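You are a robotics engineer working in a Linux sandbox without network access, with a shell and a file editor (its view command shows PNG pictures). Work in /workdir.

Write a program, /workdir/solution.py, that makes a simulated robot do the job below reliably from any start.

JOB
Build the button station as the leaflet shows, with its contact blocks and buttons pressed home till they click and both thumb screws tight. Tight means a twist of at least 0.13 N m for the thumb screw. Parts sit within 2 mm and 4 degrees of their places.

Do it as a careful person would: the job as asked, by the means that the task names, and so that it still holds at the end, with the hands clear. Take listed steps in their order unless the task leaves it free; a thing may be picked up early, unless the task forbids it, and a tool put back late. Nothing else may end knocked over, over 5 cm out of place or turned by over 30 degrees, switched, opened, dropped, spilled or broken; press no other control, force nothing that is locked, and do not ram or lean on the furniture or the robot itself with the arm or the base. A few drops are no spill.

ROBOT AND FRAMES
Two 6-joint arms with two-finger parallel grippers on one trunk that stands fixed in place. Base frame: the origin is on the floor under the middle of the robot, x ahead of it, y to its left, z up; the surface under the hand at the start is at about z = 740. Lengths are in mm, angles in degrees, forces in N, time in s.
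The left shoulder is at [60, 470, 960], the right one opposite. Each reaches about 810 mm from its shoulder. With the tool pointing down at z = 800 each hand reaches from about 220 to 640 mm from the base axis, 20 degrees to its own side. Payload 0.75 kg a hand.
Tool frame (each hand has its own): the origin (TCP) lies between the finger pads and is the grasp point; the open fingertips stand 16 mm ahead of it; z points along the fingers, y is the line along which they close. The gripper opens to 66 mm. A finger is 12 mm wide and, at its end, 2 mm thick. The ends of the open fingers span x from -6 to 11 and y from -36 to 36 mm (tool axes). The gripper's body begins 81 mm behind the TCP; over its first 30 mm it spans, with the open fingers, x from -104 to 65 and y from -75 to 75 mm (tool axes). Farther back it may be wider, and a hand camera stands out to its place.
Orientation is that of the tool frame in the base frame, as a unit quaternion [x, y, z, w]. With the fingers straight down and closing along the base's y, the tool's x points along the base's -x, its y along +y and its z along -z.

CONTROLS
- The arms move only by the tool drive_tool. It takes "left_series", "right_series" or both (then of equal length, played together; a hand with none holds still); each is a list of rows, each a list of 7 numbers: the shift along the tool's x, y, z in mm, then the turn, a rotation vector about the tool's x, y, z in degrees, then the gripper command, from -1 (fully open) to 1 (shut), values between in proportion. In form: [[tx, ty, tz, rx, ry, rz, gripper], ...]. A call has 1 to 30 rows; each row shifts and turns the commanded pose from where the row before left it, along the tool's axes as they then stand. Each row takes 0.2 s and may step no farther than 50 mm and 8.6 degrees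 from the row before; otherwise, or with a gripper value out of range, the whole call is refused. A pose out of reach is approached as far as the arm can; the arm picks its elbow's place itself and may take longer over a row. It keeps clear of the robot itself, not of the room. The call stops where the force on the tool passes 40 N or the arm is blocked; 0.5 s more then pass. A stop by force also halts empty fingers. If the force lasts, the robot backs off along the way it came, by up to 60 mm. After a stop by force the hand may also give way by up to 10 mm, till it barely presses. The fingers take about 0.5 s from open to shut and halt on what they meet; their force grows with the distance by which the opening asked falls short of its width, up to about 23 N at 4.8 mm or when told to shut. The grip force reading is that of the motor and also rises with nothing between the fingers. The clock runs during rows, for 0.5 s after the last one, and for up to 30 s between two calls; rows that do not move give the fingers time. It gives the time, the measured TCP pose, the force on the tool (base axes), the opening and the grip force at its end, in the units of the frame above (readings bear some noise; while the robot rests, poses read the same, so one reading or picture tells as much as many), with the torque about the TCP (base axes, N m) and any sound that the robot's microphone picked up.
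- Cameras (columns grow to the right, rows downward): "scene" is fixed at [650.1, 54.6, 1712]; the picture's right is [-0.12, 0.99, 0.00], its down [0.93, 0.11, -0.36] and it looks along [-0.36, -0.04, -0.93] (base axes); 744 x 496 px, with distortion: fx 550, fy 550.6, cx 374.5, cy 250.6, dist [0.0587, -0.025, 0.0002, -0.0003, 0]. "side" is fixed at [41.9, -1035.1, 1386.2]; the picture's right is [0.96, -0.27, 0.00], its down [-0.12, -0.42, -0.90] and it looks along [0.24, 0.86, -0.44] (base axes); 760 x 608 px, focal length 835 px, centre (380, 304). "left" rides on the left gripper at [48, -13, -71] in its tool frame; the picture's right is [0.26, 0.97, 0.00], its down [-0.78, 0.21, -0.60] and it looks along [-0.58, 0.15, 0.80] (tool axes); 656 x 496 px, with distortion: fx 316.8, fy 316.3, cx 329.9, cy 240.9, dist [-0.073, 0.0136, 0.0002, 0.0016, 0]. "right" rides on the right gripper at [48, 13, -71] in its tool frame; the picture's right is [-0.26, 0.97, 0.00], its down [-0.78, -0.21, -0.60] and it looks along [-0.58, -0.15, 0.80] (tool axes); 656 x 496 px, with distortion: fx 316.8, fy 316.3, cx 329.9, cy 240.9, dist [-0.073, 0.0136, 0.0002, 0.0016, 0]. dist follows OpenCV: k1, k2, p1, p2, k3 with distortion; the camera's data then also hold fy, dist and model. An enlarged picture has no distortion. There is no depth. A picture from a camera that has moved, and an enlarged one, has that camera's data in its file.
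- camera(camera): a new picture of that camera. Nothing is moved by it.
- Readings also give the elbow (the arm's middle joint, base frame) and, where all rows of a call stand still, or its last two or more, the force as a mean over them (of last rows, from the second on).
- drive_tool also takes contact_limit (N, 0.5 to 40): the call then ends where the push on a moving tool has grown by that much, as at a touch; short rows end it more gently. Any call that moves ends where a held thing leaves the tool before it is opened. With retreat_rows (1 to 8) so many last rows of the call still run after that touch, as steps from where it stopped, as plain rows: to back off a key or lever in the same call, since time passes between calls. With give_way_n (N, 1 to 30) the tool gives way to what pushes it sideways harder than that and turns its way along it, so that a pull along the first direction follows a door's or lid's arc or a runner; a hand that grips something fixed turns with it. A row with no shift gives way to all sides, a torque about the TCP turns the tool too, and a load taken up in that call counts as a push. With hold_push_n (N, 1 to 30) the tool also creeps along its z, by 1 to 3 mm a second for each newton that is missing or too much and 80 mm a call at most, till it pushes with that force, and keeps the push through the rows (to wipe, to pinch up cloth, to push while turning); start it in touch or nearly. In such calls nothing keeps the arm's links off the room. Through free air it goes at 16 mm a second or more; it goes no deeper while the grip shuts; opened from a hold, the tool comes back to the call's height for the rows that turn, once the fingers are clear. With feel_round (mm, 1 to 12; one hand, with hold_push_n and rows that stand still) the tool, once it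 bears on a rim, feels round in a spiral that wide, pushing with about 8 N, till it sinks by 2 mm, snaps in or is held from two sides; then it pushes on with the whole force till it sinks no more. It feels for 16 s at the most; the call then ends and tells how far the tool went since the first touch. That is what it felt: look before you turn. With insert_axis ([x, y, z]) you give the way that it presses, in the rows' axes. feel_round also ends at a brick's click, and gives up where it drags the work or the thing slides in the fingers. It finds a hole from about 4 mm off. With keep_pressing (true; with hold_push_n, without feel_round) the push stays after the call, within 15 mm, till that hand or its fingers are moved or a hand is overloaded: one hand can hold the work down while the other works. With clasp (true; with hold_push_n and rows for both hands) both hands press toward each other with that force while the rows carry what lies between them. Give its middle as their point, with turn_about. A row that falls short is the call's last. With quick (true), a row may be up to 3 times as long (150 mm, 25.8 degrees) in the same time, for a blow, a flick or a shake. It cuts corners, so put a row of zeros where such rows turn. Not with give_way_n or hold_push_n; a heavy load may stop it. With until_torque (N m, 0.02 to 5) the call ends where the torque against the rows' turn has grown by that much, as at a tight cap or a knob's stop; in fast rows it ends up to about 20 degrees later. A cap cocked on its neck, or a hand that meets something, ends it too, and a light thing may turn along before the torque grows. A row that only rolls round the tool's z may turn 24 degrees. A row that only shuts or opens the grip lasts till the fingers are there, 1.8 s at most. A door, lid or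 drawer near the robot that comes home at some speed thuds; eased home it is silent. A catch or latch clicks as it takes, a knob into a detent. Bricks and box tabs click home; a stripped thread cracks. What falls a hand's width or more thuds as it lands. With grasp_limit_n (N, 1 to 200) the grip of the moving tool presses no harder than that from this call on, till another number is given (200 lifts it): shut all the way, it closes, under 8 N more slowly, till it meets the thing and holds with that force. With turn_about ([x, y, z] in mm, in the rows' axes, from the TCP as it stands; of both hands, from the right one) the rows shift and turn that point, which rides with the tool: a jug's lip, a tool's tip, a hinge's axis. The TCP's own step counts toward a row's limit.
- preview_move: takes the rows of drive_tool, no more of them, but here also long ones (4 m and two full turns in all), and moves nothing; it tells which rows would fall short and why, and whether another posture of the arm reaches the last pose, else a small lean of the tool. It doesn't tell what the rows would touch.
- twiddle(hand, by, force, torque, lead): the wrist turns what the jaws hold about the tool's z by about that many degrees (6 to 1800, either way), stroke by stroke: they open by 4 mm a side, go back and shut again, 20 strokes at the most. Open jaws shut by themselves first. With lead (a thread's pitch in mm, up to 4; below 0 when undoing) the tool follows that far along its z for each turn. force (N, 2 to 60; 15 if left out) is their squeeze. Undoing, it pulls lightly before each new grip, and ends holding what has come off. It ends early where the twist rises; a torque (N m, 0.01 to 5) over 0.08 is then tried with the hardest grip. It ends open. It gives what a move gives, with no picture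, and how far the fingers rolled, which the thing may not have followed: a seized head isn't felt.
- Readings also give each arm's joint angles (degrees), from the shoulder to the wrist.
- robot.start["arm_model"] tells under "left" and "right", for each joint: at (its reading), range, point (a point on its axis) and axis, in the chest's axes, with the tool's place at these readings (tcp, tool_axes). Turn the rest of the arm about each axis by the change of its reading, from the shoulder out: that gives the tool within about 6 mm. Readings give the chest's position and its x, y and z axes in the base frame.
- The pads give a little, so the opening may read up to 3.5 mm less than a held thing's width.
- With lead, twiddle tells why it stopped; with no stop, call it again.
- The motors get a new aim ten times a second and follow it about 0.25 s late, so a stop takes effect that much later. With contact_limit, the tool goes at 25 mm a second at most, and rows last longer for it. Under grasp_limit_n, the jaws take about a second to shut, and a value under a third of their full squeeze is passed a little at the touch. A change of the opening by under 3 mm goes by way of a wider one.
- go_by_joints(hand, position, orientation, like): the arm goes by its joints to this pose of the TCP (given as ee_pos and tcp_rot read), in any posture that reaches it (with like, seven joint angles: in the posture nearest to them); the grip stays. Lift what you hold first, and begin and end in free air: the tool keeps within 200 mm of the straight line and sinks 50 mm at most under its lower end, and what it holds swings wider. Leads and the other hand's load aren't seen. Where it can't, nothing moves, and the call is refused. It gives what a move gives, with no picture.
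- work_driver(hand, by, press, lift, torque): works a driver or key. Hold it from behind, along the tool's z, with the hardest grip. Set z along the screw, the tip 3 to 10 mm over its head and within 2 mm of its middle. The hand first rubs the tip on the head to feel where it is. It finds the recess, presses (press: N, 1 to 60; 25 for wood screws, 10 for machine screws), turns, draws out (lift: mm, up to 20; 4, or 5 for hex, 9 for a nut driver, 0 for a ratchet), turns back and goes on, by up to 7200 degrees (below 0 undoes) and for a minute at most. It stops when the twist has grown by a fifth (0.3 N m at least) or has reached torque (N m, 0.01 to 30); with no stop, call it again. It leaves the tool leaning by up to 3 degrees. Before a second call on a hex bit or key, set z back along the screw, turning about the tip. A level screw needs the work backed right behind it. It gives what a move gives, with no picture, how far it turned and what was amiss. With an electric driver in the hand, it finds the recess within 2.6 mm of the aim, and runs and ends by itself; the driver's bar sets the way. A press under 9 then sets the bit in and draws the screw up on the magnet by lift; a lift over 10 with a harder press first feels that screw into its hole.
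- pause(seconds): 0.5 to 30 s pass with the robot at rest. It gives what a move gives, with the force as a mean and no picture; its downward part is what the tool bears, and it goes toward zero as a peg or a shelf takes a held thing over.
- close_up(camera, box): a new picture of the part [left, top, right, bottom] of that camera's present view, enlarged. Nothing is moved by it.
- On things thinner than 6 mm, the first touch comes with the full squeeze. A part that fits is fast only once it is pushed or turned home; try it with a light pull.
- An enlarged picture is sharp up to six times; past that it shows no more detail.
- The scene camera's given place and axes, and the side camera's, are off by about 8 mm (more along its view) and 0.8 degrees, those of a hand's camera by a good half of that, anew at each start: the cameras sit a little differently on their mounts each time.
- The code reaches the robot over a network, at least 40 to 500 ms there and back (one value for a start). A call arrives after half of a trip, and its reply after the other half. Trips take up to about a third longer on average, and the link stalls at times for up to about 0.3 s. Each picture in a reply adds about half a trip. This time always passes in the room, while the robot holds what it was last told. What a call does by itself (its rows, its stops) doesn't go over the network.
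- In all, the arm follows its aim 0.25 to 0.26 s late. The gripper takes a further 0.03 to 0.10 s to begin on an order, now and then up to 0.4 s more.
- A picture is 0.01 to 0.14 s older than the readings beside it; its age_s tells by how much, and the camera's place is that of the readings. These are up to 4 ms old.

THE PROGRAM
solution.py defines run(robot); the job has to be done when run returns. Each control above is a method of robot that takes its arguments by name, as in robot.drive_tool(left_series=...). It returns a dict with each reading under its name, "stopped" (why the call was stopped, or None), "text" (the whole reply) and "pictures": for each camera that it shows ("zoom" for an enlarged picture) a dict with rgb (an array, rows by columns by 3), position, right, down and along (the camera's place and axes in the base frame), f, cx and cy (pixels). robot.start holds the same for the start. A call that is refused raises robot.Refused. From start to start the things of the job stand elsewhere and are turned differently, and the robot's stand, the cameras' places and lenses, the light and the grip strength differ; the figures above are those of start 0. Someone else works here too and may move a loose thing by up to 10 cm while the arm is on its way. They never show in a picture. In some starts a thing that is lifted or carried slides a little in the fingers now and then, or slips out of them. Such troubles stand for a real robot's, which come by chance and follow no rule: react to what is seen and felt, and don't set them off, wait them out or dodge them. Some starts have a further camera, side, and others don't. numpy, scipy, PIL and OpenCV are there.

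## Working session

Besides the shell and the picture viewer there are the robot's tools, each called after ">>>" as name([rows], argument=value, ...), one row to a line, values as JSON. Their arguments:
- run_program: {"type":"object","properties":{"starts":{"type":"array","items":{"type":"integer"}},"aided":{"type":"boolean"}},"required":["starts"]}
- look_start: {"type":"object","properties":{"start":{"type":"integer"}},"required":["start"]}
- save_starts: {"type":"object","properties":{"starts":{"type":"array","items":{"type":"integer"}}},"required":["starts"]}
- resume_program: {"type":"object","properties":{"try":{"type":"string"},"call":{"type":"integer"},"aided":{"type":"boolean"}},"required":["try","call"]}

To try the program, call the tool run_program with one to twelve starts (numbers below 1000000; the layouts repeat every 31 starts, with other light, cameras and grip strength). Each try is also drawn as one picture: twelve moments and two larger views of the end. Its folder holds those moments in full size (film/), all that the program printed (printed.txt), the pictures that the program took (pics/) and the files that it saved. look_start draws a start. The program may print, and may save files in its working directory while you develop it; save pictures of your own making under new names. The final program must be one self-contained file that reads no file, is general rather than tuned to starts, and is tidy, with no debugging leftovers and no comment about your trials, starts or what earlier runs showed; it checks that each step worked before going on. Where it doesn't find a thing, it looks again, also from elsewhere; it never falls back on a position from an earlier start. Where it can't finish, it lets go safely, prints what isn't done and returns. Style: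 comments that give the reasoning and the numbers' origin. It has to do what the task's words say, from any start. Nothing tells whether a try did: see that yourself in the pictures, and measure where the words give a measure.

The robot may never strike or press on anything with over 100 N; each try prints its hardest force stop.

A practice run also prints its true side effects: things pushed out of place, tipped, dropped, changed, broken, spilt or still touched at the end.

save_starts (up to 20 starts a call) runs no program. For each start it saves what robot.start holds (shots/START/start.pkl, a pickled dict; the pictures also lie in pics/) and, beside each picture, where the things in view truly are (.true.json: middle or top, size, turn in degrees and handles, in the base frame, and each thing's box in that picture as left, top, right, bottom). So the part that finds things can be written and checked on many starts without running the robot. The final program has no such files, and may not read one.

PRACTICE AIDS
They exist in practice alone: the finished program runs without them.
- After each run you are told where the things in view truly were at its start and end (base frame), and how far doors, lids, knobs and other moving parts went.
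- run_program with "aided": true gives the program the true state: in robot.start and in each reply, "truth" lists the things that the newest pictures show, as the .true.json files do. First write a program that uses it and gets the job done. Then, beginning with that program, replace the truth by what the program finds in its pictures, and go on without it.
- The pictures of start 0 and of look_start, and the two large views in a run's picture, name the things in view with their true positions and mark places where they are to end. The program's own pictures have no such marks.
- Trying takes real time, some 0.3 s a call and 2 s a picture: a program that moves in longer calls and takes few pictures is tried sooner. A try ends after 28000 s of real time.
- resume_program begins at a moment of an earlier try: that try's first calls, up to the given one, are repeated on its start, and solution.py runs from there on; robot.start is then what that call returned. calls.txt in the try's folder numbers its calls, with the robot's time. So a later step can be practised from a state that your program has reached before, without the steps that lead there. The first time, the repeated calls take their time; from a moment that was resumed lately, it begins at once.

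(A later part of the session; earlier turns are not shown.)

```bash
cd /workdir; grep -v learn runs/025_start65/log.txt | cut -c1-220
```

```text
[30] SURVEY [('red block', ([527, 177, 764], 0)), ('blue block', ([613, 62, 760], 21)), ('green block', ([296, -111, 755], 0)), ('white block', ([308, 298, 755], 0)), ('cover', ([533, -98, 783], 0)), ('first screw', ([35
[30] MOVE green contact block   right final 0.3 w 17.8 tilt 5 5 at [ 299. -111.  769.]  cpu 45
[32] found green contact block [('green', 285, 0.72, 0), ('green', 278, 0.78, 0), ('green', 278, 0.78, 0)] [ 0.1 -0.1 -0.3]
[32] MOVE green contact block checked  right final 0.3 w 17.8 tilt 5 5 at [ 294. -112.  769.]  cpu 48
[36] take off [ 1.7  0.4 -0.2  0.4 -0.3  0.4]
[40] aim [  0.2  -0.2 -12.9] [12.9  0.   1.4  0.  -0.1 -1.   0.1] sup 0.63
[42] aim [-0.4 -0.3  0.5] [ 0.6  0.  -0.   0.   0.   0.1 -0.1] sup 0.69
[43] entered green contact block heard: snap e [-0.2 -1.2 -0.1  0.   0.4 -0.3] z -0.8
[46] MOVE white contact block   left final 0.0 w 17.8 tilt 0 0 at [311. 299. 769.]  cpu 50
[49] found white contact block [('white', 165, 0.81, 0), ('white', 164, 0.8, 0), ('white', 142, 0.82, 1)] [ 0.4  0.6 -0.2]
[49] MOVE white contact block checked  left final 0.0 w 17.8 tilt 0 0 at [311. 300. 769.]  cpu 53
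[53] take off [-0.4 -0.3  0.7 -0.4  0.8  0.2]
[57] aim [  3.9  -2.  -13. ] [13.7  0.   1.4  0.  -0.6 -2.1  0.4] sup 0.48
[59] aim [ 0.9 -0.1  2.1] [ 0.6  0.  -0.   0.  -0.2  0.  -0. ] sup 0.55
[60] entered white contact block heard: snap e [-0.  -1.4  0.3  0.1  0.6  0.1] z -1.0
[63] MOVE red contact block   left stage 10.5 w 17.8 tilt 0 0 at [530. 178. 778.] ([286.0, 0.0], 0) cpu 62
[65] found red contact block [('red', 284, 0.73, 1), ('red', 279, 0.72, 0), ('red', 272, 0.78, 0)] [-0.6 -0.7 -0.2]
[65] MOVE red contact block checked  left stage 10.5 w 17.8 tilt 1 0 at [530. 177. 777.] ([286.0, 0.0], 0) cpu 71
[69] take off [-0.8 -0.4 -2.  -0.6  0.1  0.2]
[76] MOVE red contact block   right final 0.1 w 17.8 tilt 1 0 at [290.   0. 769.]  cpu 73
[79] found red contact block [('red', 222, 0.66, 1), ('red', 220, 0.66, 0), ('red', 210, 0.69, 0)] [-2.2  2.7 -0.2]
[79] MOVE red contact block checked  right final 0.1 w 17.8 tilt 1 0 at [288.   3. 769.]  cpu 76
[83] take off [-0.5  1.5 -1.1 -0.3  0.3 -0.4]
[86] aim [ -1.6   0.5 -15.3] [15.3  0.   1.8  0.   0.5 -1.2 -0.2] sup 0.72
[88] aim [1.1 2.  1.2] [ 1.9  0.  -0.   0.   0.2 -0.4  0.2] sup 0.70
[90] aim [0.8 0.7 1.5] [ 0.5  0.  -0.   0.  -0.  -0.1 -0.2] sup 0.69
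[91] entered red contact block heard: snap e [-0.1 -1.   0.2  0.4  0.6  0.1] z -1.4
[94] MOVE cover   None cpu 82
[94] TROUBLE no way was found to take the cover
[98] MOVE blue contact block   left stage 28.5 w 17.8 tilt 39 30 at [612.  62. 774.] ([365.0, 143.0], 90) cpu 96
[101] found blue contact block [] None
[103] found blue contact block [('blue', 269, 0.66, 20), ('blue', 262, 0.65, 19), ('blue', 254, 0.53, 21)] [ 3.1 -2.2 -4.4]
[103] MOVE blue contact block checked  left stage 28.4 w 17.8 tilt 40 30 at [606.  61. 763.] ([365.0, 143.0], 90) cpu 135
[107] take off [ 7.6  1.5 -5.  -0.7  1.9 -0.8]
[114] MOVE blue contact block   left stage 13.6 w 17.8 tilt 41 50 at [371. 173. 770.] ([286.0, 0.0], 0) cpu 140
[116] found blue contact block [('blue', 118, 0.39, 90), ('blue', 117, 0.43, 89), ('blue', 116, 0.42, 89)] [ 0.   3.5 -0.5]
[116] MOVE blue contact block checked  left stage 13.5 w 17.8 tilt 45 45 at [371. 177. 770.] ([286.0, 0.0], 0) cpu 147
[120] take off [ 0.1  1.   0.2 -0.3  0.1  0.1]
[127] MOVE blue contact block   right final 0.0 w 17.8 tilt 0 0 at [286.   3. 769.]  cpu 148
[130] found blue contact block [('blue', 241, 0.69, 0), ('blue', 238, 0.69, 0), ('blue', 227, 0.72, 1)] [ 0.  -0.5 -0.1]
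[130] MOVE blue contact block checked  right final 0.0 w 17.8 tilt 0 0 at [287.   2. 769.]  cpu 150
[134] take off [-0.  -0.1 -0.7 -0.1 -0.2 -0. ]
[137] aim [  0.    1.  -14.7] [14.7  0.   1.6  0.   0.2 -1.4 -0.4] sup 0.73
[139] aim [0.2 1.7 2.2] [ 1.2  0.  -0.   0.   0.3 -0.2 -0.6] sup 0.72
[141] aim [-0.8 -0.9  2.5] [ 2.1  0.  -0.   0.   0.   0.5 -0. ] sup 0.72
[143] aim [1.4 1.3 4. ] [ 0.5  0.  -0.   0.  -0.1 -0.1  0.3] sup 0.70
[144] entered blue contact block heard: snap e [-0.1 -0.9 -0.   0.5  0.5 -0.2] z -1.4
[157] SURVEY [('cover', ([533, -98, 783], 0)), ('first screw', ([359, -254, 758], 90)), ('second screw', ([407, 108, 758], 90)), ('red button', ([397, -187, 771], 0)), ('blue button', ([473, -229, 767], 0)), ('green butt
[157] MOVE cover   right final 5.5 w 58 tilt 25 25 at [533. -42. 780.]  cpu 166
[159] found cover [('cover', 2458, 0.86, 0), ('cover', 2458, 0.86, 0)] [-0.6 -0.2  0.8]
[159] MOVE cover checked  right final 5.5 w 58 tilt 25 25 at [532. -43. 780.]  cpu 168
[163] take off [-0.4 -0.5 -0.   0.5  0.  -0.1]
[166] aim [ 5.8  2.  -7.5] [ 9.8  0.   0.8  0.   0.1 -2.2 -0.8] sup 0.84
[168] aim [-1.  -0.6 -3.6] [ 0.5  0.   0.   0.   0.2 -0.  -0.2] sup 0.83
[169] entered cover  e [ 0.4 -0.1  0.7  0.   0.4 -0.1] z 0.3
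[174] measure cover [ 1.2  0.5  0.7 -0.3  0.4  0.2] sup 0.81 z 16.7
[174] MOVE first thumb screw   right final 7.7 w 19.5 tilt 26 65 at [ 359. -257.  771.]  cpu 174
[177] found first thumb screw [('black', 142, 0.65, 90), ('black', 137, 0.62, 90), ('black', 132, 0.69, 85)] [-0.8 -0.2 -0.1]
[177] MOVE first thumb screw checked  right final 7.5 w 19.5 tilt 31 60 at [ 359. -257.  770.]  cpu 178
[181] take off [-0.2 -0.  -0.5  0.6 -0.4 -0.4]
[184] aim [  4.1  -0.8 -10.9] [11.6  0.   1.7  0.  -1.3 -0.6  1.4] sup 0.78
[186] aim [-0.  -0.6 -1.3] [ 0.4  0.   0.   0.  -0.1 -0.  -0.5] sup 0.82
[188] stand [  -0.4 -100.3   44.9] 0.2 sup 0.79
[194] measure first thumb screw [ 0.9  0.7 -0.2  0.3 -0.5  0.9] sup 0.81 z 13.8
[197] measure first thumb screw [ 0.6  0.8 -0.1  0.3 -0.1 -0.4] sup 0.75 z 13.7
[197] aim [0.5 2.1 2. ] [ 1.6  0.  -0.   0.   0.3 -0.3 -0.2] sup 0.75
[199] measure first thumb screw [ 0.6  0.8 -0.1  0.3 -0.1 -0.2] sup 0.74 z 13.7
[199] aim [0.9 2.1 2.8] [ 1.5  0.  -0.   0.   0.2 -0.3 -0.1] sup 0.74
[201] measure first thumb screw [ 0.8  0.8 -0.1  0.3 -0.2 -0.2] sup 0.71 z 13.6
[201] aim [0.1 0.2 2.8] [ 0.6  0.  -0.   0.   0.   0.2 -0. ] sup 0.71
[206] twist 0.0 320.0
[207] measure first thumb screw [ 0.6  0.8 -0.5  0.4 -0.2 -0.5] sup 0.68 z 13.1
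[207] aim [-1.1 -0.4  3.6] [ 3.8  0.  -0.4  0.   0.1  0.6 -0.1] sup 0.68
[209] measure first thumb screw [ 0.8  0.8 -0.2  0.4 -0.3 -1.1] sup 0.75 z 12.9
[209] aim [ 1.3  0.1 -2.6] [ 2.9  0.   0.3  0.  -0.3 -0.5  0.1] sup 0.75
[211] measure first thumb screw [ 0.7  0.9 -0.   0.5 -0.2 -1.8] sup 0.74 z 12.9
[211] aim [0.6 1.2 0.4] [ 1.2  0.  -0.   0.   0.1 -0.3 -0.1] sup 0.74
[216] twist -0.06 320.0
[217] measure first thumb screw [ 0.6  0.5 -0.4  0.5 -0.3 -2.8] sup 0.72 z 12.5
[217] aim [-1.3 -0.   1.8] [ 1.8  0.  -0.   0.   0.3  0.4 -0.1] sup 0.72
[219] measure first thumb screw [ 0.7  0.5 -0.2  0.5 -0.3 -3.1] sup 0.74 z 12.3
[219] aim [1.3 0.9 1.6] [ 1.1  0.  -0.   0.  -0.1 -0.3  0. ] sup 0.74
[224] twist -0.0 320.0
[225] measure first thumb screw [-0.1  0.5 -0.4  0.4 -0.2 -2.2] sup 0.73 z 11.9
[225] aim [-0.2  0.4  1.7] [ 0.6  0.  -0.   0.   0.1  0.1 -0.1] sup 0.73
[230] twist -0.04 320.0
[231] measure first thumb screw [-0.5  0.6 -0.5  0.3 -0.1 -0.6] sup 0.72 z 11.4
[231] aim [-0.8  0.5  1.4] [ 1.2  0.  -0.   0.   0.3  0.2 -0.1] sup 0.72
[233] measure first thumb screw [-0.4  0.5 -0.   0.2 -0.1  0. ] sup 0.74 z 11.4
[233] aim [0.5 0.7 1.2] [ 0.4  0.  -0.   0.   0.1 -0.1 -0. ] sup 0.74
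[244] twist 0.01 333.72
[245] measure first thumb screw [ 0.3  0.7 -0.7  0.6 -0.4 -0.8] sup 0.74 z 10.7
[245] aim [0.3 0.3 1. ] [ 0.  0. -0.  0. -0. -0.  0.] sup 0.74
[265] twist 0.0 320.0
[266] measure first thumb screw [ 0.3  0.6 -0.8  0.4 -0.3  0.2] sup 0.77 z 9.9
[266] aim [0.7 0.6 0.8] [ 0.5  0.  -0.   0.  -0.  -0.1  0. ] sup 0.77
[282] twist 0.09 240.0
[291] twist 0.15
[292] measure first thumb screw [-0.3  0.4 -0.4  0.4 -0.2  0.1] sup 0.72 z 9.5
[292] aim [0.  0.3 0.7] [ 0.2  0.1 -0.   0.  -0.3  0.   0.2] sup 0.72
[297] twist 0.24 20.0
[306] twist 0.31
[315] twist 0.31
[318] MOVE second thumb screw   left stage 15.4 w 19.5 tilt 20 20 at [408. 108. 771.] ([348.0, 129.0], 90) cpu 192
[321] found second thumb screw [('black', 91, 0.35, 90), ('black', 90, 0.35, 90), ('black', 84, 0.36, 89)] [ 0.8  0.8 -0. ]
[321] MOVE second thumb screw checked  left stage 13.5 w 19.5 tilt 13 10 at [410. 113. 770.] ([348.0, 129.0], 90) cpu 196
[325] take off [-0.1  0.3 -1.2 -0.7  0.1  0.1]
[333] MOVE second thumb screw   left final 3.3 w 19.5 tilt 40 50 at [395. 169. 766.]  cpu 198
[335] found second thumb screw [('black', 115, 0.55, 80), ('black', 108, 0.56, 78), ('black', 108, 0.59, 81)] [-2.7 -1.8  1.2]
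[335] MOVE second thumb screw checked  left final 2.8 w 19.5 tilt 30 50 at [392. 166. 768.]  cpu 200
[339] take off [ 0.7  0.5 -1.  -0.1 -0.   0.1]
[342] aim [  1.9   1.2 -14.8] [14.9  0.   2.   0.  -1.7 -0.3  1.9] sup 0.80
[344] aim [-0.3 -0.9  1.1] [ 0.8  0.  -0.   0.   0.1 -0.2 -0.2] sup 0.85
[346] aim [ 1.2 -1.4  2.8] [ 1.5  0.  -0.   0.  -0.4 -0.1  0.3] sup 0.85
[348] aim [ 0. -1.  2.] [ 0.5  0.  -0.   0.   0.  -0.1 -0.2] sup 0.89
[350] stand [ -0.5 100.8  44.7] 1.2 sup 0.87
[356] measure second thumb screw [ 1.2 -0.4 -0.2 -0.3 -0.5 -0.9] sup 0.82 z 13.8
[359] measure second thumb screw [ 1.2 -0.3  0.2 -0.1 -0.5  0.9] sup 0.75 z 14.0
[359] aim [1.  0.8 0.8] [ 1.3  0.  -0.   0.  -0.4  0.1  0.1] sup 0.75
[361] measure second thumb screw [ 0.9 -0.5 -0.2 -0.2 -0.2  0.2] sup 0.73 z 13.8
[361] aim [ 0.1 -0.2  2.5] [ 0.6  0.  -0.   0.   0.   0.2 -0. ] sup 0.73
[366] twist -0.04 320.0
[367] measure second thumb screw [ 0.2 -0.8 -0.4 -0.5  0.2 -0.1] sup 0.71 z 13.4
[367] aim [-0.8 -1.2  3. ] [ 1.5  0.  -0.   0.   0.4  0.1 -0.2] sup 0.71
[369] measure second thumb screw [ 0.4 -0.6  0.  -0.3  0.   0.6] sup 0.71 z 13.5
[369] aim [ 0.9 -0.5  3.1] [ 0.3  0.  -0.   0.  -0.1  0.   0. ] sup 0.71
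[374] twist -0.03 320.0
[375] measure second thumb screw [ 0.8 -0.3 -0.7 -0.4  0.  -0.1] sup 0.66 z 12.8
[375] aim [ 0.2 -0.1  3. ] [ 0.7  0.  -0.   0.  -0.   0.2 -0. ] sup 0.66
[380] twist 0.0 320.0
[381] measure second thumb screw [ 0.3 -0.4 -0.6 -0.4 -0.   1.1] sup 0.66 z 12.2
[381] aim [-0.7  0.3  2.6] [ 2.6  0.2 -1.7  2.6 -0.4 -2.6  0.4] sup 0.66
[383] measure second thumb screw [ 0.6 -0.2 -0.3 -0.  -0.  -0.9] sup 0.81 z 11.9
[383] aim [ 5.2 -2.9  0.2] [ 5.9  0.  -0.   0.  -0.6 -1.5  0.2] sup 0.81
[385] measure second thumb screw [ 0.7 -0.4  0.  -0.3 -0.1 -0.7] sup 0.74 z 11.9
[385] aim [1.2 0.2 0.4] [ 1.2  0.  -0.   0.  -0.3 -0.1  0.1] sup 0.74
[390] twist -0.02 320.0
[391] measure second thumb screw [ 1.2 -0.4 -0.6 -0.1 -0.1 -1.2] sup 0.74 z 11.4
[391] aim [-0.3 -0.1  1.6] [ 0.7  0.  -0.   0.   0.1  0.2 -0. ] sup 0.74
[402] twist -0.05 323.12
[403] measure second thumb screw [ 1.3 -0.5 -0.7 -0.1 -0.2  0.9] sup 0.71 z 10.6
[403] aim [ 0.8 -0.1  1.9] [ 0.5  0.  -0.   0.  -0.1 -0.   0. ] sup 0.71
[423] twist -0.02 320.0
[424] measure second thumb screw [ 1.1 -0.4 -0.6 -0.1 -0.1 -0.2] sup 0.74 z 10.0
[424] aim [ 1.2 -0.6  1.9] [ 0.8  0.  -0.   0.  -0.1 -0.2  0. ] sup 0.74
[441] twist 0.2 260.0
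[450] twist 0.32
[459] twist 0.25
[462] MOVE red button   right final 0.0 w 35.6 tilt 0 0 at [ 399. -190.  788.]  cpu 213
[465] found red button [('red', 266, 0.5, 0), ('red', 265, 0.5, 0)] [ 1.8  0.5 -0.1]
[465] MOVE red button checked  right final 0.0 w 35.6 tilt 0 0 at [ 400. -184.  787.]  cpu 216
[469] take off [ 2.7  1.9  1.5 -1.1  1.  -0.3]
[472] aim [ -0.6  -3.7 -15.3] [15.7  0.   1.7  0.  -0.5 -0.3  0.1] sup 0.52
[474] aim [1.8 3.  2.8] [ 2.6  0.  -0.   0.   0.2 -0.6  0. ] sup 0.51
[476] aim [0.5 0.8 4.3] [ 0.5  0.  -0.   0.   0.   0.1  0.2] sup 0.50
[477] entered red button heard: snap e [-0.2 -1.  -0.7 -0.3  0.2 -0.2] z -0.1
[480] MOVE blue button   right final 0.0 w 28.8 tilt 0 0 at [ 471. -226.  780.]  cpu 220
[482] found blue button [('blue', 178, 0.51, 0), ('blue', 177, 0.5, 0)] [ 1.9  0.6 -0.1]
[482] MOVE blue button checked  right final 0.0 w 28.8 tilt 0 0 at [ 473. -226.  780.]  cpu 222
[486] take off [ 0.4 -0.6 -0.1 -0.5 -0.2  0. ]
[489] aim [  2.5  -1.3 -14.8] [15.   0.   1.6  0.  -0.8 -1.1  0.3] sup 0.64
[491] aim [0.1 0.8 0.5] [ 0.6  0.  -0.   0.   0.1 -0.1 -0.1] sup 0.66
[492] entered blue button heard: snap e [ 0.6 -1.4 -0.8  0.2 -0.1 -0.1] z -0.8
[495] MOVE green button   right final 0.0 w 28.8 tilt 0 0 at [ 398. -259.  780.]  cpu 225
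[497] found green button [('green', 195, 0.51, 0), ('green', 194, 0.51, 0)] [ 2.3  0.9 -0.2]
[497] MOVE green button checked  right final 0.0 w 28.8 tilt 0 0 at [ 401. -258.  780.]  cpu 227
[501] take off [-0.2 -0.5  0.4 -1.5  0.3 -0.3]
[504] aim [ 2.7 -0.2 -8.5] [ 8.9  0.   0.9  0.  -0.6 -0.9  0.2] sup 0.51
[506] aim [0.7 1.7 2.7] [ 1.1  0.  -0.   0.   0.1 -0.2 -0.1] sup 0.52
[508] aim [0.6 3.3 3.1] [ 2.5  0.  -0.   0.   0.4 -0.5 -0.2] sup 0.48
[510] aim [0.3 0.5 3.6] [ 0.4  0.  -0.   0.   0.   0.1 -0.1] sup 0.52
[511] entered green button heard: snap e [ 0.2 -0.6 -0.5 -0.   0.7  0.1] z -1.9
[514] MOVE white button   right final 1.0 w 28.8 tilt 5 5 at [ 591. -285.  780.]  cpu 231
[516] found white button [('white', 156, 0.46, 0), ('white', 150, 0.44, 0), ('white', 147, 0.39, 0)] [ 1.5  1.  -0.1]
[516] MOVE white button checked  right final 1.0 w 28.8 tilt 5 5 at [ 591. -285.  780.]  cpu 233
[520] take off [ 1.1 -2.4 -2.1 -0.6  0.2 -0.1]
[524] aim [ 3.5  0.  -6.7] [ 8.2 -1.   5.5 -9.6  2.   6.6 -1.3] sup 0.55
[526] aim [-3.5 -0.5 -1. ] [ 3.4  0.   0.   0.   0.6  0.5 -0. ] sup 0.44
[528] aim [-0.9 -1.1  0.5] [ 1.6  0.  -0.   0.   0.   0.4 -0. ] sup 0.42
[530] aim [ 0.2 -1.   0.1] [ 1.1  0.  -0.   0.  -0.2  0.2 -0. ] sup 0.49
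[531] entered white button  e [ 2.1 -1.7 -1.6  1.1  0.6 -0.2] z 10.3
[532] TROUBLE the white button has missed its place
[536] MOVE white button  held right final 10.0 w 27.6 tilt 4 4 at [386.  36. 875.]  cpu 240
[539] aim [ 1.   1.2 -9.2] [ 9.3  0.   0.9  0.  -0.  -0.9 -0.1] sup 0.39
[541] aim [-0.4  1.7 -3.6] [ 2.5  0.   0.   0.   0.3 -0.5 -0.1] sup 0.39
[543] aim [-1.1 -1.3 -3.5] [ 0.8  0.   0.   0.   0.   0.2 -0. ] sup 0.37
[544] entered white button heard: snap e [-0.2 -1.2 -0.4 -0.4  0.3 -0.2] z -1.8
[549] END cpu 243
```

```bash
cd /workdir; grep -v -e learn -e aim runs/025_start74/log.txt | cut -c1-200 | awk 'NR<190'
```

```text
[30] SURVEY [('red block', ([417, 265, 764], 0)), ('blue block', ([504, 247, 764], 1)), ('green block', ([609, 73, 760], 21)), ('white block', ([317, 36, 764], 0)), ('cover', ([489, -45, 783], 0)), ('
[30] MOVE red contact block   left final 4.2 w 17.8 tilt 15 15 at [422. 264. 776.]  cpu 49
[32] found red contact block [('red', 223, 0.72, 4), ('red', 223, 0.72, 4), ('red', 184, 0.46, 0)] [-0.8  0.7  0.5]
[32] MOVE red contact block checked  left final 4.7 w 17.8 tilt 14 15 at [411. 266. 777.]  cpu 51
[36] take off [ 1.6 -0.5 -0.5  0.1 -0.7 -0.2]
[44] entered red contact block heard: snap e [-0.5 -1.3  0.4 -1.4 -0.3 -0.7] z 0.3
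[47] MOVE white contact block   left final 0.0 w 17.8 tilt 0 0 at [314.  37. 778.]  cpu 55
[49] found white contact block [('white', 110, 0.65, 0), ('white', 109, 0.64, 0), ('white', 93, 0.66, 1)] [-1.6 -0.5 -0.1]
[49] MOVE white contact block checked  left final 0.0 w 17.8 tilt 0 0 at [312.  37. 778.]  cpu 58
[53] take off [-0.1 -0.5  0.2  0.8 -0.5 -0. ]
[60] entered white contact block heard: snap e [-0.3 -0.7  0.   0.3  0.3 -0. ] z -1.2
[63] MOVE blue contact block   left final 0.7 w 17.8 tilt 5 5 at [508. 248. 777.]  cpu 60
[65] found blue contact block [('blue', 232, 0.53, 0), ('blue', 231, 0.53, 0), ('blue', 213, 0.53, 2)] [-1.4 -0.3 -0.1]
[65] MOVE blue contact block checked  left final 0.7 w 17.8 tilt 5 5 at [507. 248. 777.]  cpu 62
[69] take off [-2.  -0.7 -1.3 -1.  -0.2 -0.5]
[76] entered blue contact block heard: snap e [-0.2 -1.1  0.3 -0.5 -0.1  0. ] z -1.1
[79] MOVE green contact block   left stage 26.6 w 17.8 tilt 34 35 at [603.  74. 770.] ([350.0, 197.0], 90) cpu 77
[81] found green contact block [('green', 208, 0.56, 19), ('green', 208, 0.55, 19), ('green', 207, 0.49, 20)] [ 0.5 -1.1 -2.8]
[81] MOVE green contact block checked  left stage 28.0 w 17.8 tilt 36 35 at [604.  73. 767.] ([350.0, 197.0], 90) cpu 98
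[85] take off [ 0.1  0.  -0.2  0.6  0.8  0. ]
[92] MOVE green contact block   left stage 12.0 w 17.8 tilt 46 45 at [373. 204. 774.] ([364.0, 202.0], 0) cpu 105
[94] found green contact block [('green', 169, 0.6, 90), ('green', 164, 0.5, 91), ('green', 160, 0.5, 90)] [ 1.7  1.6 -0.4]
[94] MOVE green contact block checked  left stage 12.0 w 17.8 tilt 45 45 at [374. 206. 774.] ([364.0, 202.0], 0) cpu 114
[98] take off [-0.4  0.4 -0.7 -0.1  0.9  0.1]
[105] MOVE green contact block   left final 0.1 w 17.8 tilt 1 0 at [360. 201. 778.]  cpu 115
[107] found green contact block [('green', 217, 0.49, 1), ('green', 215, 0.48, 0), ('green', 212, 0.52, 1)] [-1.4  1.5 -0.1]
[107] MOVE green contact block checked  left final 0.1 w 17.8 tilt 1 0 at [359. 203. 778.]  cpu 118
[111] take off [-1.2 -0.4  0.5  1.1 -0.9  0.1]
[125] entered green contact block heard: snap e [ 0.1 -0.3 -0.3  0.3  1.1  0.3] z -1.6
[128] MOVE cover   left final 4.6 w 58 tilt 20 20 at [501.  23. 780.]  cpu 123
[130] found cover [('cover', 2963, 0.8, 1), ('cover', 2924, 0.8, 1)] [-2.5  0.   0.4]
[130] MOVE cover checked  right final 5.3 w 58 tilt 26 25 at [497.  10. 781.]  cpu 125
[135] take off [ 1.8  1.  -1.5 -0.2 -0.4 -0. ]
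[145] entered cover  e [ 0.3 -0.3  1.2 -0.1 -0.4 -0.1] z 2.3
[150] measure cover [ 1.5  0.7  0.8 -0.3 -0.   0.1] sup 0.85 z 16.8
[150] MOVE first thumb screw   right final 8.5 w 19.5 tilt 26 65 at [ 524. -204.  768.]  cpu 133
[153] found first thumb screw [('black', 135, 0.65, 91), ('black', 134, 0.62, 80), ('black', 130, 0.54, 90)] [-1.3  0.7  1.5]
[153] MOVE first thumb screw checked  right final 7.1 w 19.5 tilt 34 60 at [ 521. -203.  768.]  cpu 135
[157] take off [ 0.2 -1.8 -1.1  0.5 -0.1  0.1]
[170] stand [   0.1 -100.1   51. ] 0.8 sup 0.91
[170] TROUBLE the first thumb screw has missed its hole
[174] MOVE first thumb screw  held right final 8.6 w 19.0 tilt 64 64 at [384. -80. 883.]  cpu 140
[184] stand [   0.5 -100.7   51. ] 0.8 sup 0.92
[184] TROUBLE the first thumb screw has missed its hole
[188] MOVE first thumb screw  held right final 8.4 w 19.0 tilt 65 64 at [385. -81. 880.]  cpu 144
[204] stand [   0.9 -100.9   51.6] 1.3 sup 0.89
[204] TROUBLE the first thumb screw has missed its hole
[208] MOVE first thumb screw  held right final 8.8 w 19.0 tilt 65 65 at [386. -80. 879.]  cpu 151
[216] stand [  -0.7 -100.    44.3] 0.5 sup 0.90
[222] measure first thumb screw [-0.3  0.6  0.4  0.2 -0.4  1.6] sup 0.78 z 14.4
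[225] measure first thumb screw [-0.3  0.6  0.   0.1 -0.4  1.6] sup 0.74 z 14.4
[230] twist -0.05 320.0
[231] measure first thumb screw [-1.1  0.6 -0.2  0.1 -0.3  1.3] sup 0.73 z 14.2
[233] measure first thumb screw [-1.   0.6 -0.   0.1 -0.4  1.8] sup 0.74 z 14.2
[238] twist -0.0 320.0
[239] measure first thumb screw [-0.3  0.2 -0.8  0.3 -0.2  2.2] sup 0.72 z 13.4
[244] twist -0.06 320.0
[245] measure first thumb screw [-1.   0.1 -0.6  0.1 -0.3  1.6] sup 0.73 z 12.8
[250] twist -0.02 320.0
[251] measure first thumb screw [-0.8 -0.4 -0.6  0.  -0.3  1.8] sup 0.72 z 12.2
[253] measure first thumb screw [-0.8 -0.5 -0.1  0.1 -0.2  1.3] sup 0.74 z 12.1
[258] twist -0.02 320.0
[259] measure first thumb screw [-0.2 -0.3 -0.8  0.2 -0.2  1.3] sup 0.71 z 11.2
[261] measure first thumb screw [-0.  -0.3 -0.1  0.2 -0.3  1.4] sup 0.69 z 11.1
[278] twist 0.03 330.97
[279] measure first thumb screw [-0.5 -0.1 -0.7 -0.1 -0.3  0.7] sup 0.73 z 10.4
[296] twist 0.14 260.0
[305] twist 0.23
[314] twist 0.18
[317] MOVE second thumb screw   right stage 19.4 w 19.5 tilt 23 5 at [ 638. -164.  763.] ([487.0, -98.0], 90) cpu 165
[319] found second thumb screw [('black', 100, 0.58, 90), ('black', 99, 0.58, 90), ('black', 91, 0.62, 88)] [ 0.1 -0.1  0. ]
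[319] MOVE second thumb screw checked  right stage 20.2 w 11.8 tilt 23 0 at [ 639. -166.  771.] ([491.0, -56.0], 90) cpu 170
[323] take off [-1.5  0.3 -0.3  0.9 -0.  -0.2]
[330] MOVE second thumb screw   right final 3.3 w 19.5 tilt 40 50 at [ 480. -117.  766.]  cpu 173
[333] found second thumb screw [('black', 132, 0.62, 90), ('black', 129, 0.71, 87), ('black', 124, 0.59, 80)] [-11.5   0.3  -0. ]
[333] MOVE second thumb screw checked  right final 3.3 w 19.5 tilt 40 50 at [ 469. -117.  766.]  cpu 174
[337] take off [ 0.5 -1.3  0.1 -0.5  0.9 -0.4]
[348] stand [  0.5 100.1  44.4] 0.8 sup 0.84
[356] measure second thumb screw [ 0.9 -0.7 -0.5 -0.2 -0.6  0.5] sup 0.81 z 13.5
[359] measure second thumb screw [ 1.1 -0.1 -0.1  0.2 -0.6 -1.3] sup 0.73 z 13.4
[364] twist -0.06 320.0
[365] measure second thumb screw [-0.7 -0.7 -0.4 -0.2 -0.2 -1.8] sup 0.70 z 13.0
[367] measure second thumb screw [-0.6 -0.8  0.1 -0.4 -0.2 -0.3] sup 0.73 z 13.1
[369] measure second thumb screw [-0.7 -0.7 -0.1 -0.2 -0.2 -1.8] sup 0.72 z 13.1
[374] twist -0.05 320.0
[375] measure second thumb screw [ 0.5 -0.  -0.7 -0.5 -0.1  0.2] sup 0.69 z 12.4
[377] measure second thumb screw [ 0.4  0.1  0.3 -0.4 -0.2 -0.5] sup 0.68 z 12.7
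[379] measure second thumb screw [ 0.5  0.  -0.2 -0.3 -0.2 -2.4] sup 0.76 z 12.5
[381] measure second thumb screw [ 0.6 -0.1  0.1 -0.4 -0.3 -0.2] sup 0.74 z 12.6
[383] measure second thumb screw [ 0.8 -0.  -0.1 -0.2 -0.2 -0.9] sup 0.72 z 12.5
[388] twist -0.03 320.0
[389] measure second thumb screw [-0.   0.  -0.3 -0.3 -0.4 -1.6] sup 0.68 z 12.2
[391] measure second thumb screw [-0.   0.  -0.2 -0.2 -0.3 -2.2] sup 0.71 z 12.0
[393] measure second thumb screw [ 0.  -0.1 -0.  -0.3 -0.3 -1.6] sup 0.70 z 12.0
[395] measure second thumb screw [ 0.1 -0.1  0.  -0.3 -0.3 -0.2] sup 0.67 z 12.0
[400] twist -0.12 320.0
[401] measure second thumb screw [ 0.  -0.2 -0.5 -0.3 -0.3 -0. ] sup 0.67 z 11.5
[403] measure second thumb screw [ 0.1 -0.2 -0.1 -0.3 -0.3  0.4] sup 0.70 z 11.4
[413] twist -0.02 324.92
[414] measure second thumb screw [ 0.2 -0.5 -0.6 -0.6 -0.1 -0.2] sup 0.72 z 10.8
[434] twist 0.02 320.0
[435] measure second thumb screw [-0.3 -0.2 -0.9 -0.3 -0.2 -1.4] sup 0.69 z 9.9
[451] twist 0.12 240.0
[460] twist 0.2
[469] twist 0.3
[472] MOVE red button   right final 7.4 w 35.6 tilt 51 20 at [ 466. -386.  769.]  cpu 189
[475] found red button [('red', 221, 0.55, 71), ('red', 214, 0.62, 72), ('red', 213, 0.62, 72)] [ 1.2  2.1 -0.6]
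[475] MOVE red button checked  right final 7.9 w 35.6 tilt 51 20 at [ 467. -384.  768.]  cpu 191
[479] take off [-0.7  0.1  0.3 -0.2  0.9 -0.1]
[488] entered red button heard: snap e [-1.1 -1.5 -0.3 -2.3  1.  -0.6] z -0.4
[491] MOVE white button   right final 5.4 w 28.8 tilt 15 15 at [ 382. -178.  779.]  cpu 196
[493] found white button [('white', 261, 0.69, 0), ('white', 260, 0.69, 0)] [-0.6  2.2 -0.3]
[493] MOVE white button checked  right final 5.5 w 28.8 tilt 15 15 at [ 387. -188.  779.]  cpu 198
[497] take off [-0.3 -1.4  0.3  1.3  0.1  0.2]
[503] TROUBLE the white button has slid in the jaws
[507] MOVE white button  held right final 9.7 w 28.3 tilt 20 26 at [390.  78. 871.]  cpu 203
[516] entered white button  e [-0.4 -2.  -0.9 -1.  -1.1 -0.2] z 0.8
[521] measure white button [ 1.5 -0.5  0.4 -0.2 -0.2 -0.7] sup 0.28 z 38.4
[521] TROUBLE the white button is not where it was put
[536] SURVEY [('blue button', ([586, -242, 767], 0)), ('green button', ([252, -102, 751], 180)), ('white button', None)]
[555] MOVE green button   right stage 26.2 w 28.8 tilt 45 45 at [ 256. -108.  762.] ([348.0, -153.0], 90) cpu 232
[557] found green button [('green', 100, 0.61, 180), ('green', 91, 0.61, 180), ('white', 72, 0.49, 180)] [-0.3 -1.  -0.3]
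[567] SURVEY [('blue button', ([586, -242, 767], 0)), ('green button', ([252, -102, 751], 180)), ('white button', None)]
[574] MOVE white button   left stage 14.8 w 28.8 tilt 24 50 at [435. 197. 774.] ([482.0, 84.0], 0) cpu 248
[577] found white button [] None
[579] found white button [] None
[579] TROUBLE the white button is not where it was
[593] SURVEY [('blue button', ([586, -242, 767], 0)), ('green button', ([252, -102, 751], 180)), ('white button', None)]
[612] MOVE blue button   right final 0.3 w 28.8 tilt 5 5 at [ 584. -246.  780.]  cpu 272
[614] found blue button [('blue', 174, 0.48, 0), ('blue', 173, 0.48, 0)] [-1.1  0.3 -0.1]
[624] SURVEY [('blue button', ([586, -242, 767], 0)), ('green button', ([252, -102, 751], 180)), ('white button', None)]
[643] MOVE blue button   right final 0.3 w 28.8 tilt 5 5 at [ 584. -246.  780.]  cpu 293
[645] found blue button [('blue', 178, 0.5, 0), ('blue', 177, 0.49, 0)] [-1.1  0.1 -0.1]
[655] SURVEY [('blue button', ([585, -242, 767], 0)), ('green button', ([252, -102, 751], 180)), ('white button', None)]
[674] MOVE green button   right stage 26.2 w 28.8 tilt 45 45 at [ 255. -109.  762.] ([348.0, -153.0], 90) cpu 316
[676] found green button [('green', 108, 0.62, 180), ('green', 108, 0.62, 180), ('white', 86, 0.53, 180)] [-0.7 -0.7 -0.2]
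[686] SURVEY [('blue button', ([585, -242, 767], 0)), ('green button', ([252, -102, 751], 180)), ('white button', None)]
[693] MOVE white button   left stage 16.8 w 28.8 tilt 30 45 at [439. 203. 777.] ([482.0, 84.0], 0) cpu 330
[696] found white button [] None
[698] found white button [] None
[698] TROUBLE the white button is not where it was
[712] SURVEY [('blue button', ([585, -242, 767], 0)), ('green button', ([252, -102, 751], 180)), ('white button', None)]
[731] MOVE green button   right stage 26.2 w 28.8 tilt 45 45 at [ 254. -108.  762.] ([348.0, -153.0], 90) cpu 357
[733] found green button [('green', 116, 0.67, 180), ('green', 114, 0.66, 180), ('white', 94, 0.56, 180)] [-0.7 -0.5 -0.3]
[743] SURVEY [('blue button', ([585, -242, 767], 0)), ('green button', ([252, -102, 751], 180)), ('white button', None)]
[762] MOVE blue button   right final 0.3 w 28.8 tilt 5 5 at [ 584. -246.  780.]  cpu 379
[764] found blue button [('blue', 179, 0.5, 0), ('blue', 178, 0.5, 0)] [-1.1  0.4 -0.1]
[774] SURVEY [('blue button', ([585, -242, 767], 0)), ('green button', ([252, -102, 751], 180)), ('white button', None)]
[781] MOVE white button   left stage 14.8 w 28.8 tilt 24 50 at [435. 198. 774.] ([482.0, 84.0], 0) cpu 395
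[784] found white button [] None
[786] found white button [] None
[786] TROUBLE the white button is not where it was
[800] SURVEY [('blue button', ([585, -242, 767], 0)), ('green button', ([251, -102, 751], 180)), ('white button', None)]
[807] MOVE white button   left stage 16.7 w 28.8 tilt 27 50 at [440. 199. 774.] ([482.0, 84.0], 0) cpu 417
[810] found white button [] None
[812] found white button [] None
[812] TROUBLE the white button is not where it was
[826] SURVEY [('blue button', ([585, -242, 767], 0)), ('green button', ([251, -102, 751], 180)), ('white button', None)]
[833] MOVE white button   left stage 16.8 w 28.8 tilt 30 45 at [438. 203. 777.] ([482.0, 84.0], 0) cpu 439
[836] found white button [] None
[838] found white button [] None
[838] TROUBLE the white button is not where it was
[852] SURVEY [('blue button', ([585, -242, 767], 0)), ('green button', ([251, -102, 751], 180)), ('white button', None)]
[871] MOVE blue button   right final 0.3 w 28.8 tilt 5 5 at [ 583. -245.  780.]  cpu 464
[873] found blue button [('blue', 186, 0.52, 0), ('blue', 183, 0.51, 0)] [-0.8  0.3 -0. ]
[883] SURVEY [('blue button', ([585, -242, 767], 0)), ('green button', ([251, -102, 751], 180)), ('white button', None)]
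[890] MOVE white button   left stage 14.8 w 28.8 tilt 24 50 at [435. 200. 774.] ([482.0, 84.0], 0) cpu 478
[893] found white button [] None
[895] found white button [] None
[895] TROUBLE the white button is not where it was
[909] SURVEY [('blue button', ([585, -242, 767], 0)), ('green button', ([251, -102, 751], 180)), ('white button', None)]
[928] MOVE blue button   right final 0.3 w 28.8 tilt 5 5 at [ 583. -246.  780.]  cpu 504
[930] found blue button [('blue', 183, 0.51, 0), ('blue', 180, 0.5, 0)] [-1.   0.3 -0.1]
[940] SURVEY [('blue button', ([585, -242, 767], 0)), ('green button', ([251, -102, 751], 180)), ('white button', None)]
[947] MOVE blue button   right final 0.3 w 28.8 tilt 5 5 at [ 583. -245.  780.]  cpu 517
[949] found blue button [('blue', 190, 0.52, 0), ('blue', 188, 0.51, 0)] [-1.   0.2 -0. ]
[949] MOVE blue button checked  right final 0.3 w 28.8 tilt 5 5 at [ 586. -242.  780.]  cpu 518
[953] take off [-1.1  0.2 -1.7  0.4  1.   0. ]
[963] entered blue button heard: snap e [ 0.3 -1.7 -0.3  0.5  0.1  0.1] z 1.4
[966] MOVE green button   right stage 26.2 w 28.8 tilt 45 45 at [ 254. -108.  762.] ([348.0, -153.0], 90) cpu 525
[968] found green button [('green', 127, 0.69, 180), ('green', 125, 0.7, 180), ('white', 107, 0.61, 180)] [-0.4  0.  -0.2]
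[968] MOVE green button checked  right stage 26.2 w 28.8 tilt 45 45 at [ 254. -108.  762.] ([350.0, -153.0], 90) cpu 529
[972] take off [ 1.   0.6  0.   0.1 -0.   0.3]
[979] MOVE green button   right stage 15.9 w 28.8 tilt 45 45 at [ 374. -161.  775.] ([480.0, -42.0], 0) cpu 532
[981] found green button [('green', 103, 0.46, 94)] [-0.2  5.3 -0.8]
[981] MOVE green button checked  right stage 16.4 w 28.8 tilt 49 45 at [ 374. -156.  773.] ([480.0, -42.0], 0) cpu 535
[985] take off [-0.1  2.1  1.8 -0.   0.7  0.2]
[993] MOVE white button   left stage 11.7 w 28.8 tilt 19 50 at [439. 200. 777.] ([488.0, 106.0], 0) cpu 537
[996] found white button [] None
```

```bash
cd /workdir; for r in runs/025_*; do echo $r; stat -c '%y %n' $r/world.pkl $r/log.txt | cut -c12-19,36-; done; grep -v -e learn -e aim runs/025_start63/log.txt | grep -e TROUBLE -e entered -e twist -e stand -e END -e 'found.*None' | cut -c1-160; sed -n '/^\[491\]/,/^\[536\]/p' runs/025_start74/log.txt | cut -c1-200; ls runs/025_start74/pics | sed -n '95,125p'
```

```text
runs/025_start63
23:40:12 runs/025_start63/world.pkl
00:03:55 runs/025_start63/log.txt
runs/025_start65
23:40:22 runs/025_start65/world.pkl
00:01:32 runs/025_start65/log.txt
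runs/025_start74
23:40:20 runs/025_start74/world.pkl
00:54:48 runs/025_start74/log.txt
[40] entered red contact block heard: snap e [-0.2 -1.3 -0.1 -0.2  0.6 -0.3] z -0.4
[57] entered green contact block heard: snap e [ 0.1 -1.1 -0.3 -0.4  0.6 -0.2] z -1.1
[77] entered white contact block heard: snap e [ 0.1 -0.9 -0.2  0.3  0.8  0.1] z -0.7
[92] entered blue contact block heard: snap e [-0.3 -1.3 -0.8 -0.7  0.4 -0.4] z -0.5
[107] TROUBLE the picture does not show both the cover and its place
[115] TROUBLE the picture does not show both the cover and its place
[123] TROUBLE the picture does not show both the cover and its place
[131] TROUBLE the picture does not show both the cover and its place
[157] entered cover  e [ 0.2 -0.1  1.  -0.1 -0.5 -0.3] z 8.0
[158] TROUBLE the cover has missed its place
[169] entered cover  e [ 0.1  0.5  0.6 -0.4 -0.1 -0.2] z 8.9
[170] TROUBLE the cover has missed its place
[185] entered cover  e [ 0.   0.3  0.9  0.  -0.4 -0.6] z 9.0
[186] TROUBLE the cover has missed its place
[201] entered cover  e [ 0.1  0.3  0.4 -0.1  0.2 -0.1] z 9.9
[202] TROUBLE the cover has missed its place
[228] entered cover  e [ 0.3 -0.1  0.9 -0.1 -0.5 -0.5] z 8.1
[229] TROUBLE the cover has missed its place
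[240] entered cover  e [ 0.1  0.2  1.1 -0.3 -0.2 -0.3] z 8.9
[241] TROUBLE the cover has missed its place
[252] entered cover  e [ 0.   0.3  0.8 -0.1 -0.2 -0.4] z 9.2
[253] TROUBLE the cover has missed its place
[262] entered cover  e [ 0.1  0.2  1.  -0.1 -0.5 -0.5] z 8.4
[263] TROUBLE the cover has missed its place
[285] entered cover  e [ 0.3 -0.   1.2 -0.2  0.2  0.1] z 3.1
[312] stand [   0.9 -100.3   46.5] 1.3 sup 0.84
[326] twist -0.02 320.0
[332] twist -0.02 320.0
[338] twist -0.02 320.0
[344] twist 0.02 320.0
[360] twist 0.53 338.98
[369] twist 0.61
[378] twist 0.61
[403] stand [  0.8 100.4  45.3] 0.9 sup 0.89
[421] twist -0.03 320.0
[427] twist -0.03 320.0
[439] twist -0.06 320.0
[445] twist 0.02 320.0
[457] twist -0.08 324.48
[482] twist -0.02 320.0
[502] twist 0.13 260.0
[511] twist 0.19
[520] twist 0.33
[539] entered green button heard: snap e [ 0.8 -2.8  1.8  1.9 -2.2 -3.3] z -1.8
[570] entered red button heard: snap e [-0.  -2.1  0.9  0.5 -0.7 -3.5] z -0.5
[603] entered white button heard: snap e [-0.2 -1.2  0.3  0.1  0.6 -0.1] z -0.9
[634] entered blue button heard: snap e [ 0.6 -2.6  2.2  0.6 -1.7 -3.2] z -1.4
[638] END cpu 231
[491] MOVE white button   right final 5.4 w 28.8 tilt 15 15 at [ 382. -178.  779.]  cpu 196
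[493] learn right  True sup 0.63 n 294 chi 11.0 moved [-0.1  0.3 -0.5  0.1 -0.1 -0.1] board [454.5  21.9  -0.1   0.2   1.   -0.5] 0.3s
[493] found white button [('white', 261, 0.69, 0), ('white', 260, 0.69, 0)] [-0.6  2.2 -0.3]
[493] MOVE white button checked  right final 5.5 w 28.8 tilt 15 15 at [ 387. -188.  779.]  cpu 198
[497] take off [-0.3 -1.4  0.3  1.3  0.1  0.2]
[501] learn right  True sup 0.67 n 266 chi 7.6 moved [-0.2 -0.1  0.6 -0.1 -0.   0.1] board [454.   21.   -0.1   0.1   0.8  -0.5] 0.5s
[501] aim [  3.3   0.7 -11.5] [ 14.4   0.3  -5.1  13.3  -1.6 -13.3   0.8] sup 0.42
[503] learn right  True sup 0.69 n 267 chi 1.9 moved [-0.2  0.   0.3 -0.  -0.   0.1] board [453.9  20.9  -0.1   0.1   0.8  -0.5] 0.4s
[503] TROUBLE the white button has slid in the jaws
[507] MOVE white button  held right final 9.7 w 28.3 tilt 20 26 at [390.  78. 871.]  cpu 203
[509] learn right  True sup 0.72 n 271 chi 0.6 moved [ 0.1 -0.   0.1 -0.  -0.   0.1] board [453.9  20.8  -0.1   0.1   0.8  -0.5] 0.4s
[509] aim [ 1.5  1.2 -5.1] [ 5.4  0.   0.6  0.  -0.3 -0.9  0.2] sup 0.51
[511] learn right  True sup 0.72 n 271 chi 0.8 moved [-0.1 -0.1  0.  -0.  -0.1  0. ] board [453.8  20.8  -0.1   0.1   0.8  -0.5] 0.4s
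[511] aim [-0.5 -1.  -7.4] [ 7.5  0.   0.7  0.  -0.  -0.2 -0. ] sup 0.54
[513] learn right  True sup 0.72 n 280 chi 0.4 moved [ 0.1 -0.1  0.  -0.  -0.   0. ] board [453.7  20.8  -0.1   0.2   0.7  -0.5] 0.4s
[513] aim [2.1 0.1 1.9] [ 2.   0.  -0.   0.  -0.6 -0.2  0.3] sup 0.52
[515] learn right  True sup 0.72 n 279 chi 0.3 moved [ 0. -0.  0. -0. -0.  0.] board [453.6  20.8  -0.1   0.2   0.7  -0.5] 0.4s
[515] aim [-0.5  0.6  2.8] [ 0.9  0.  -0.   0.   0.3  0.1 -0.1] sup 0.56
[516] entered white button  e [-0.4 -2.  -0.9 -1.  -1.1 -0.2] z 0.8
[517] learn right  True sup 0.62 n 282 chi 4.2 moved [-0.3  0.3  0.2  0.  -0.1  0.1] board [453.6  20.9  -0.1   0.2   0.7  -0.5] 0.4s
[521] learn right  True sup 0.76 n 283 chi 2.9 moved [ 0.1 -0.  -0.1  0.  -0.   0. ] board [453.1  21.   -0.1   0.4   0.7  -0.2] 0.4s
[521] measure white button [ 1.5 -0.5  0.4 -0.2 -0.2 -0.7] sup 0.28 z 38.4
[521] TROUBLE the white button is not where it was put
[528] learn scene  True sup 0.71 n 615 chi 1.5 moved [-0.2  0.5  0.1  0.   0.   0. ] board [453.6  20.5  -0.1   0.5   0.8  -0.2] 0.2s
[536] SURVEY [('blue button', ([586, -242, 767], 0)), ('green button', ([252, -102, 751], 180)), ('white button', None)]
1063_zoom.json
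1063_zoom.png
1064_zoom.json
1064_zoom.png
1065_zoom.json
1065_zoom.png
1066_zoom.json
1066_zoom.png
1067_zoom.json
1067_zoom.png
1069_left.json
1069_left.png
1071_left.json
1071_left.png
1074_right.json
1074_right.png
1076_right.json
1076_right.png
1079_left.json
1079_left.png
1081_left.json
1081_left.png
1084_right.json
1084_right.png
1086_right.json
1086_right.png
1088_right.json
1088_right.png
1090_scene.json
1090_scene.png
1091_zoom.json
```

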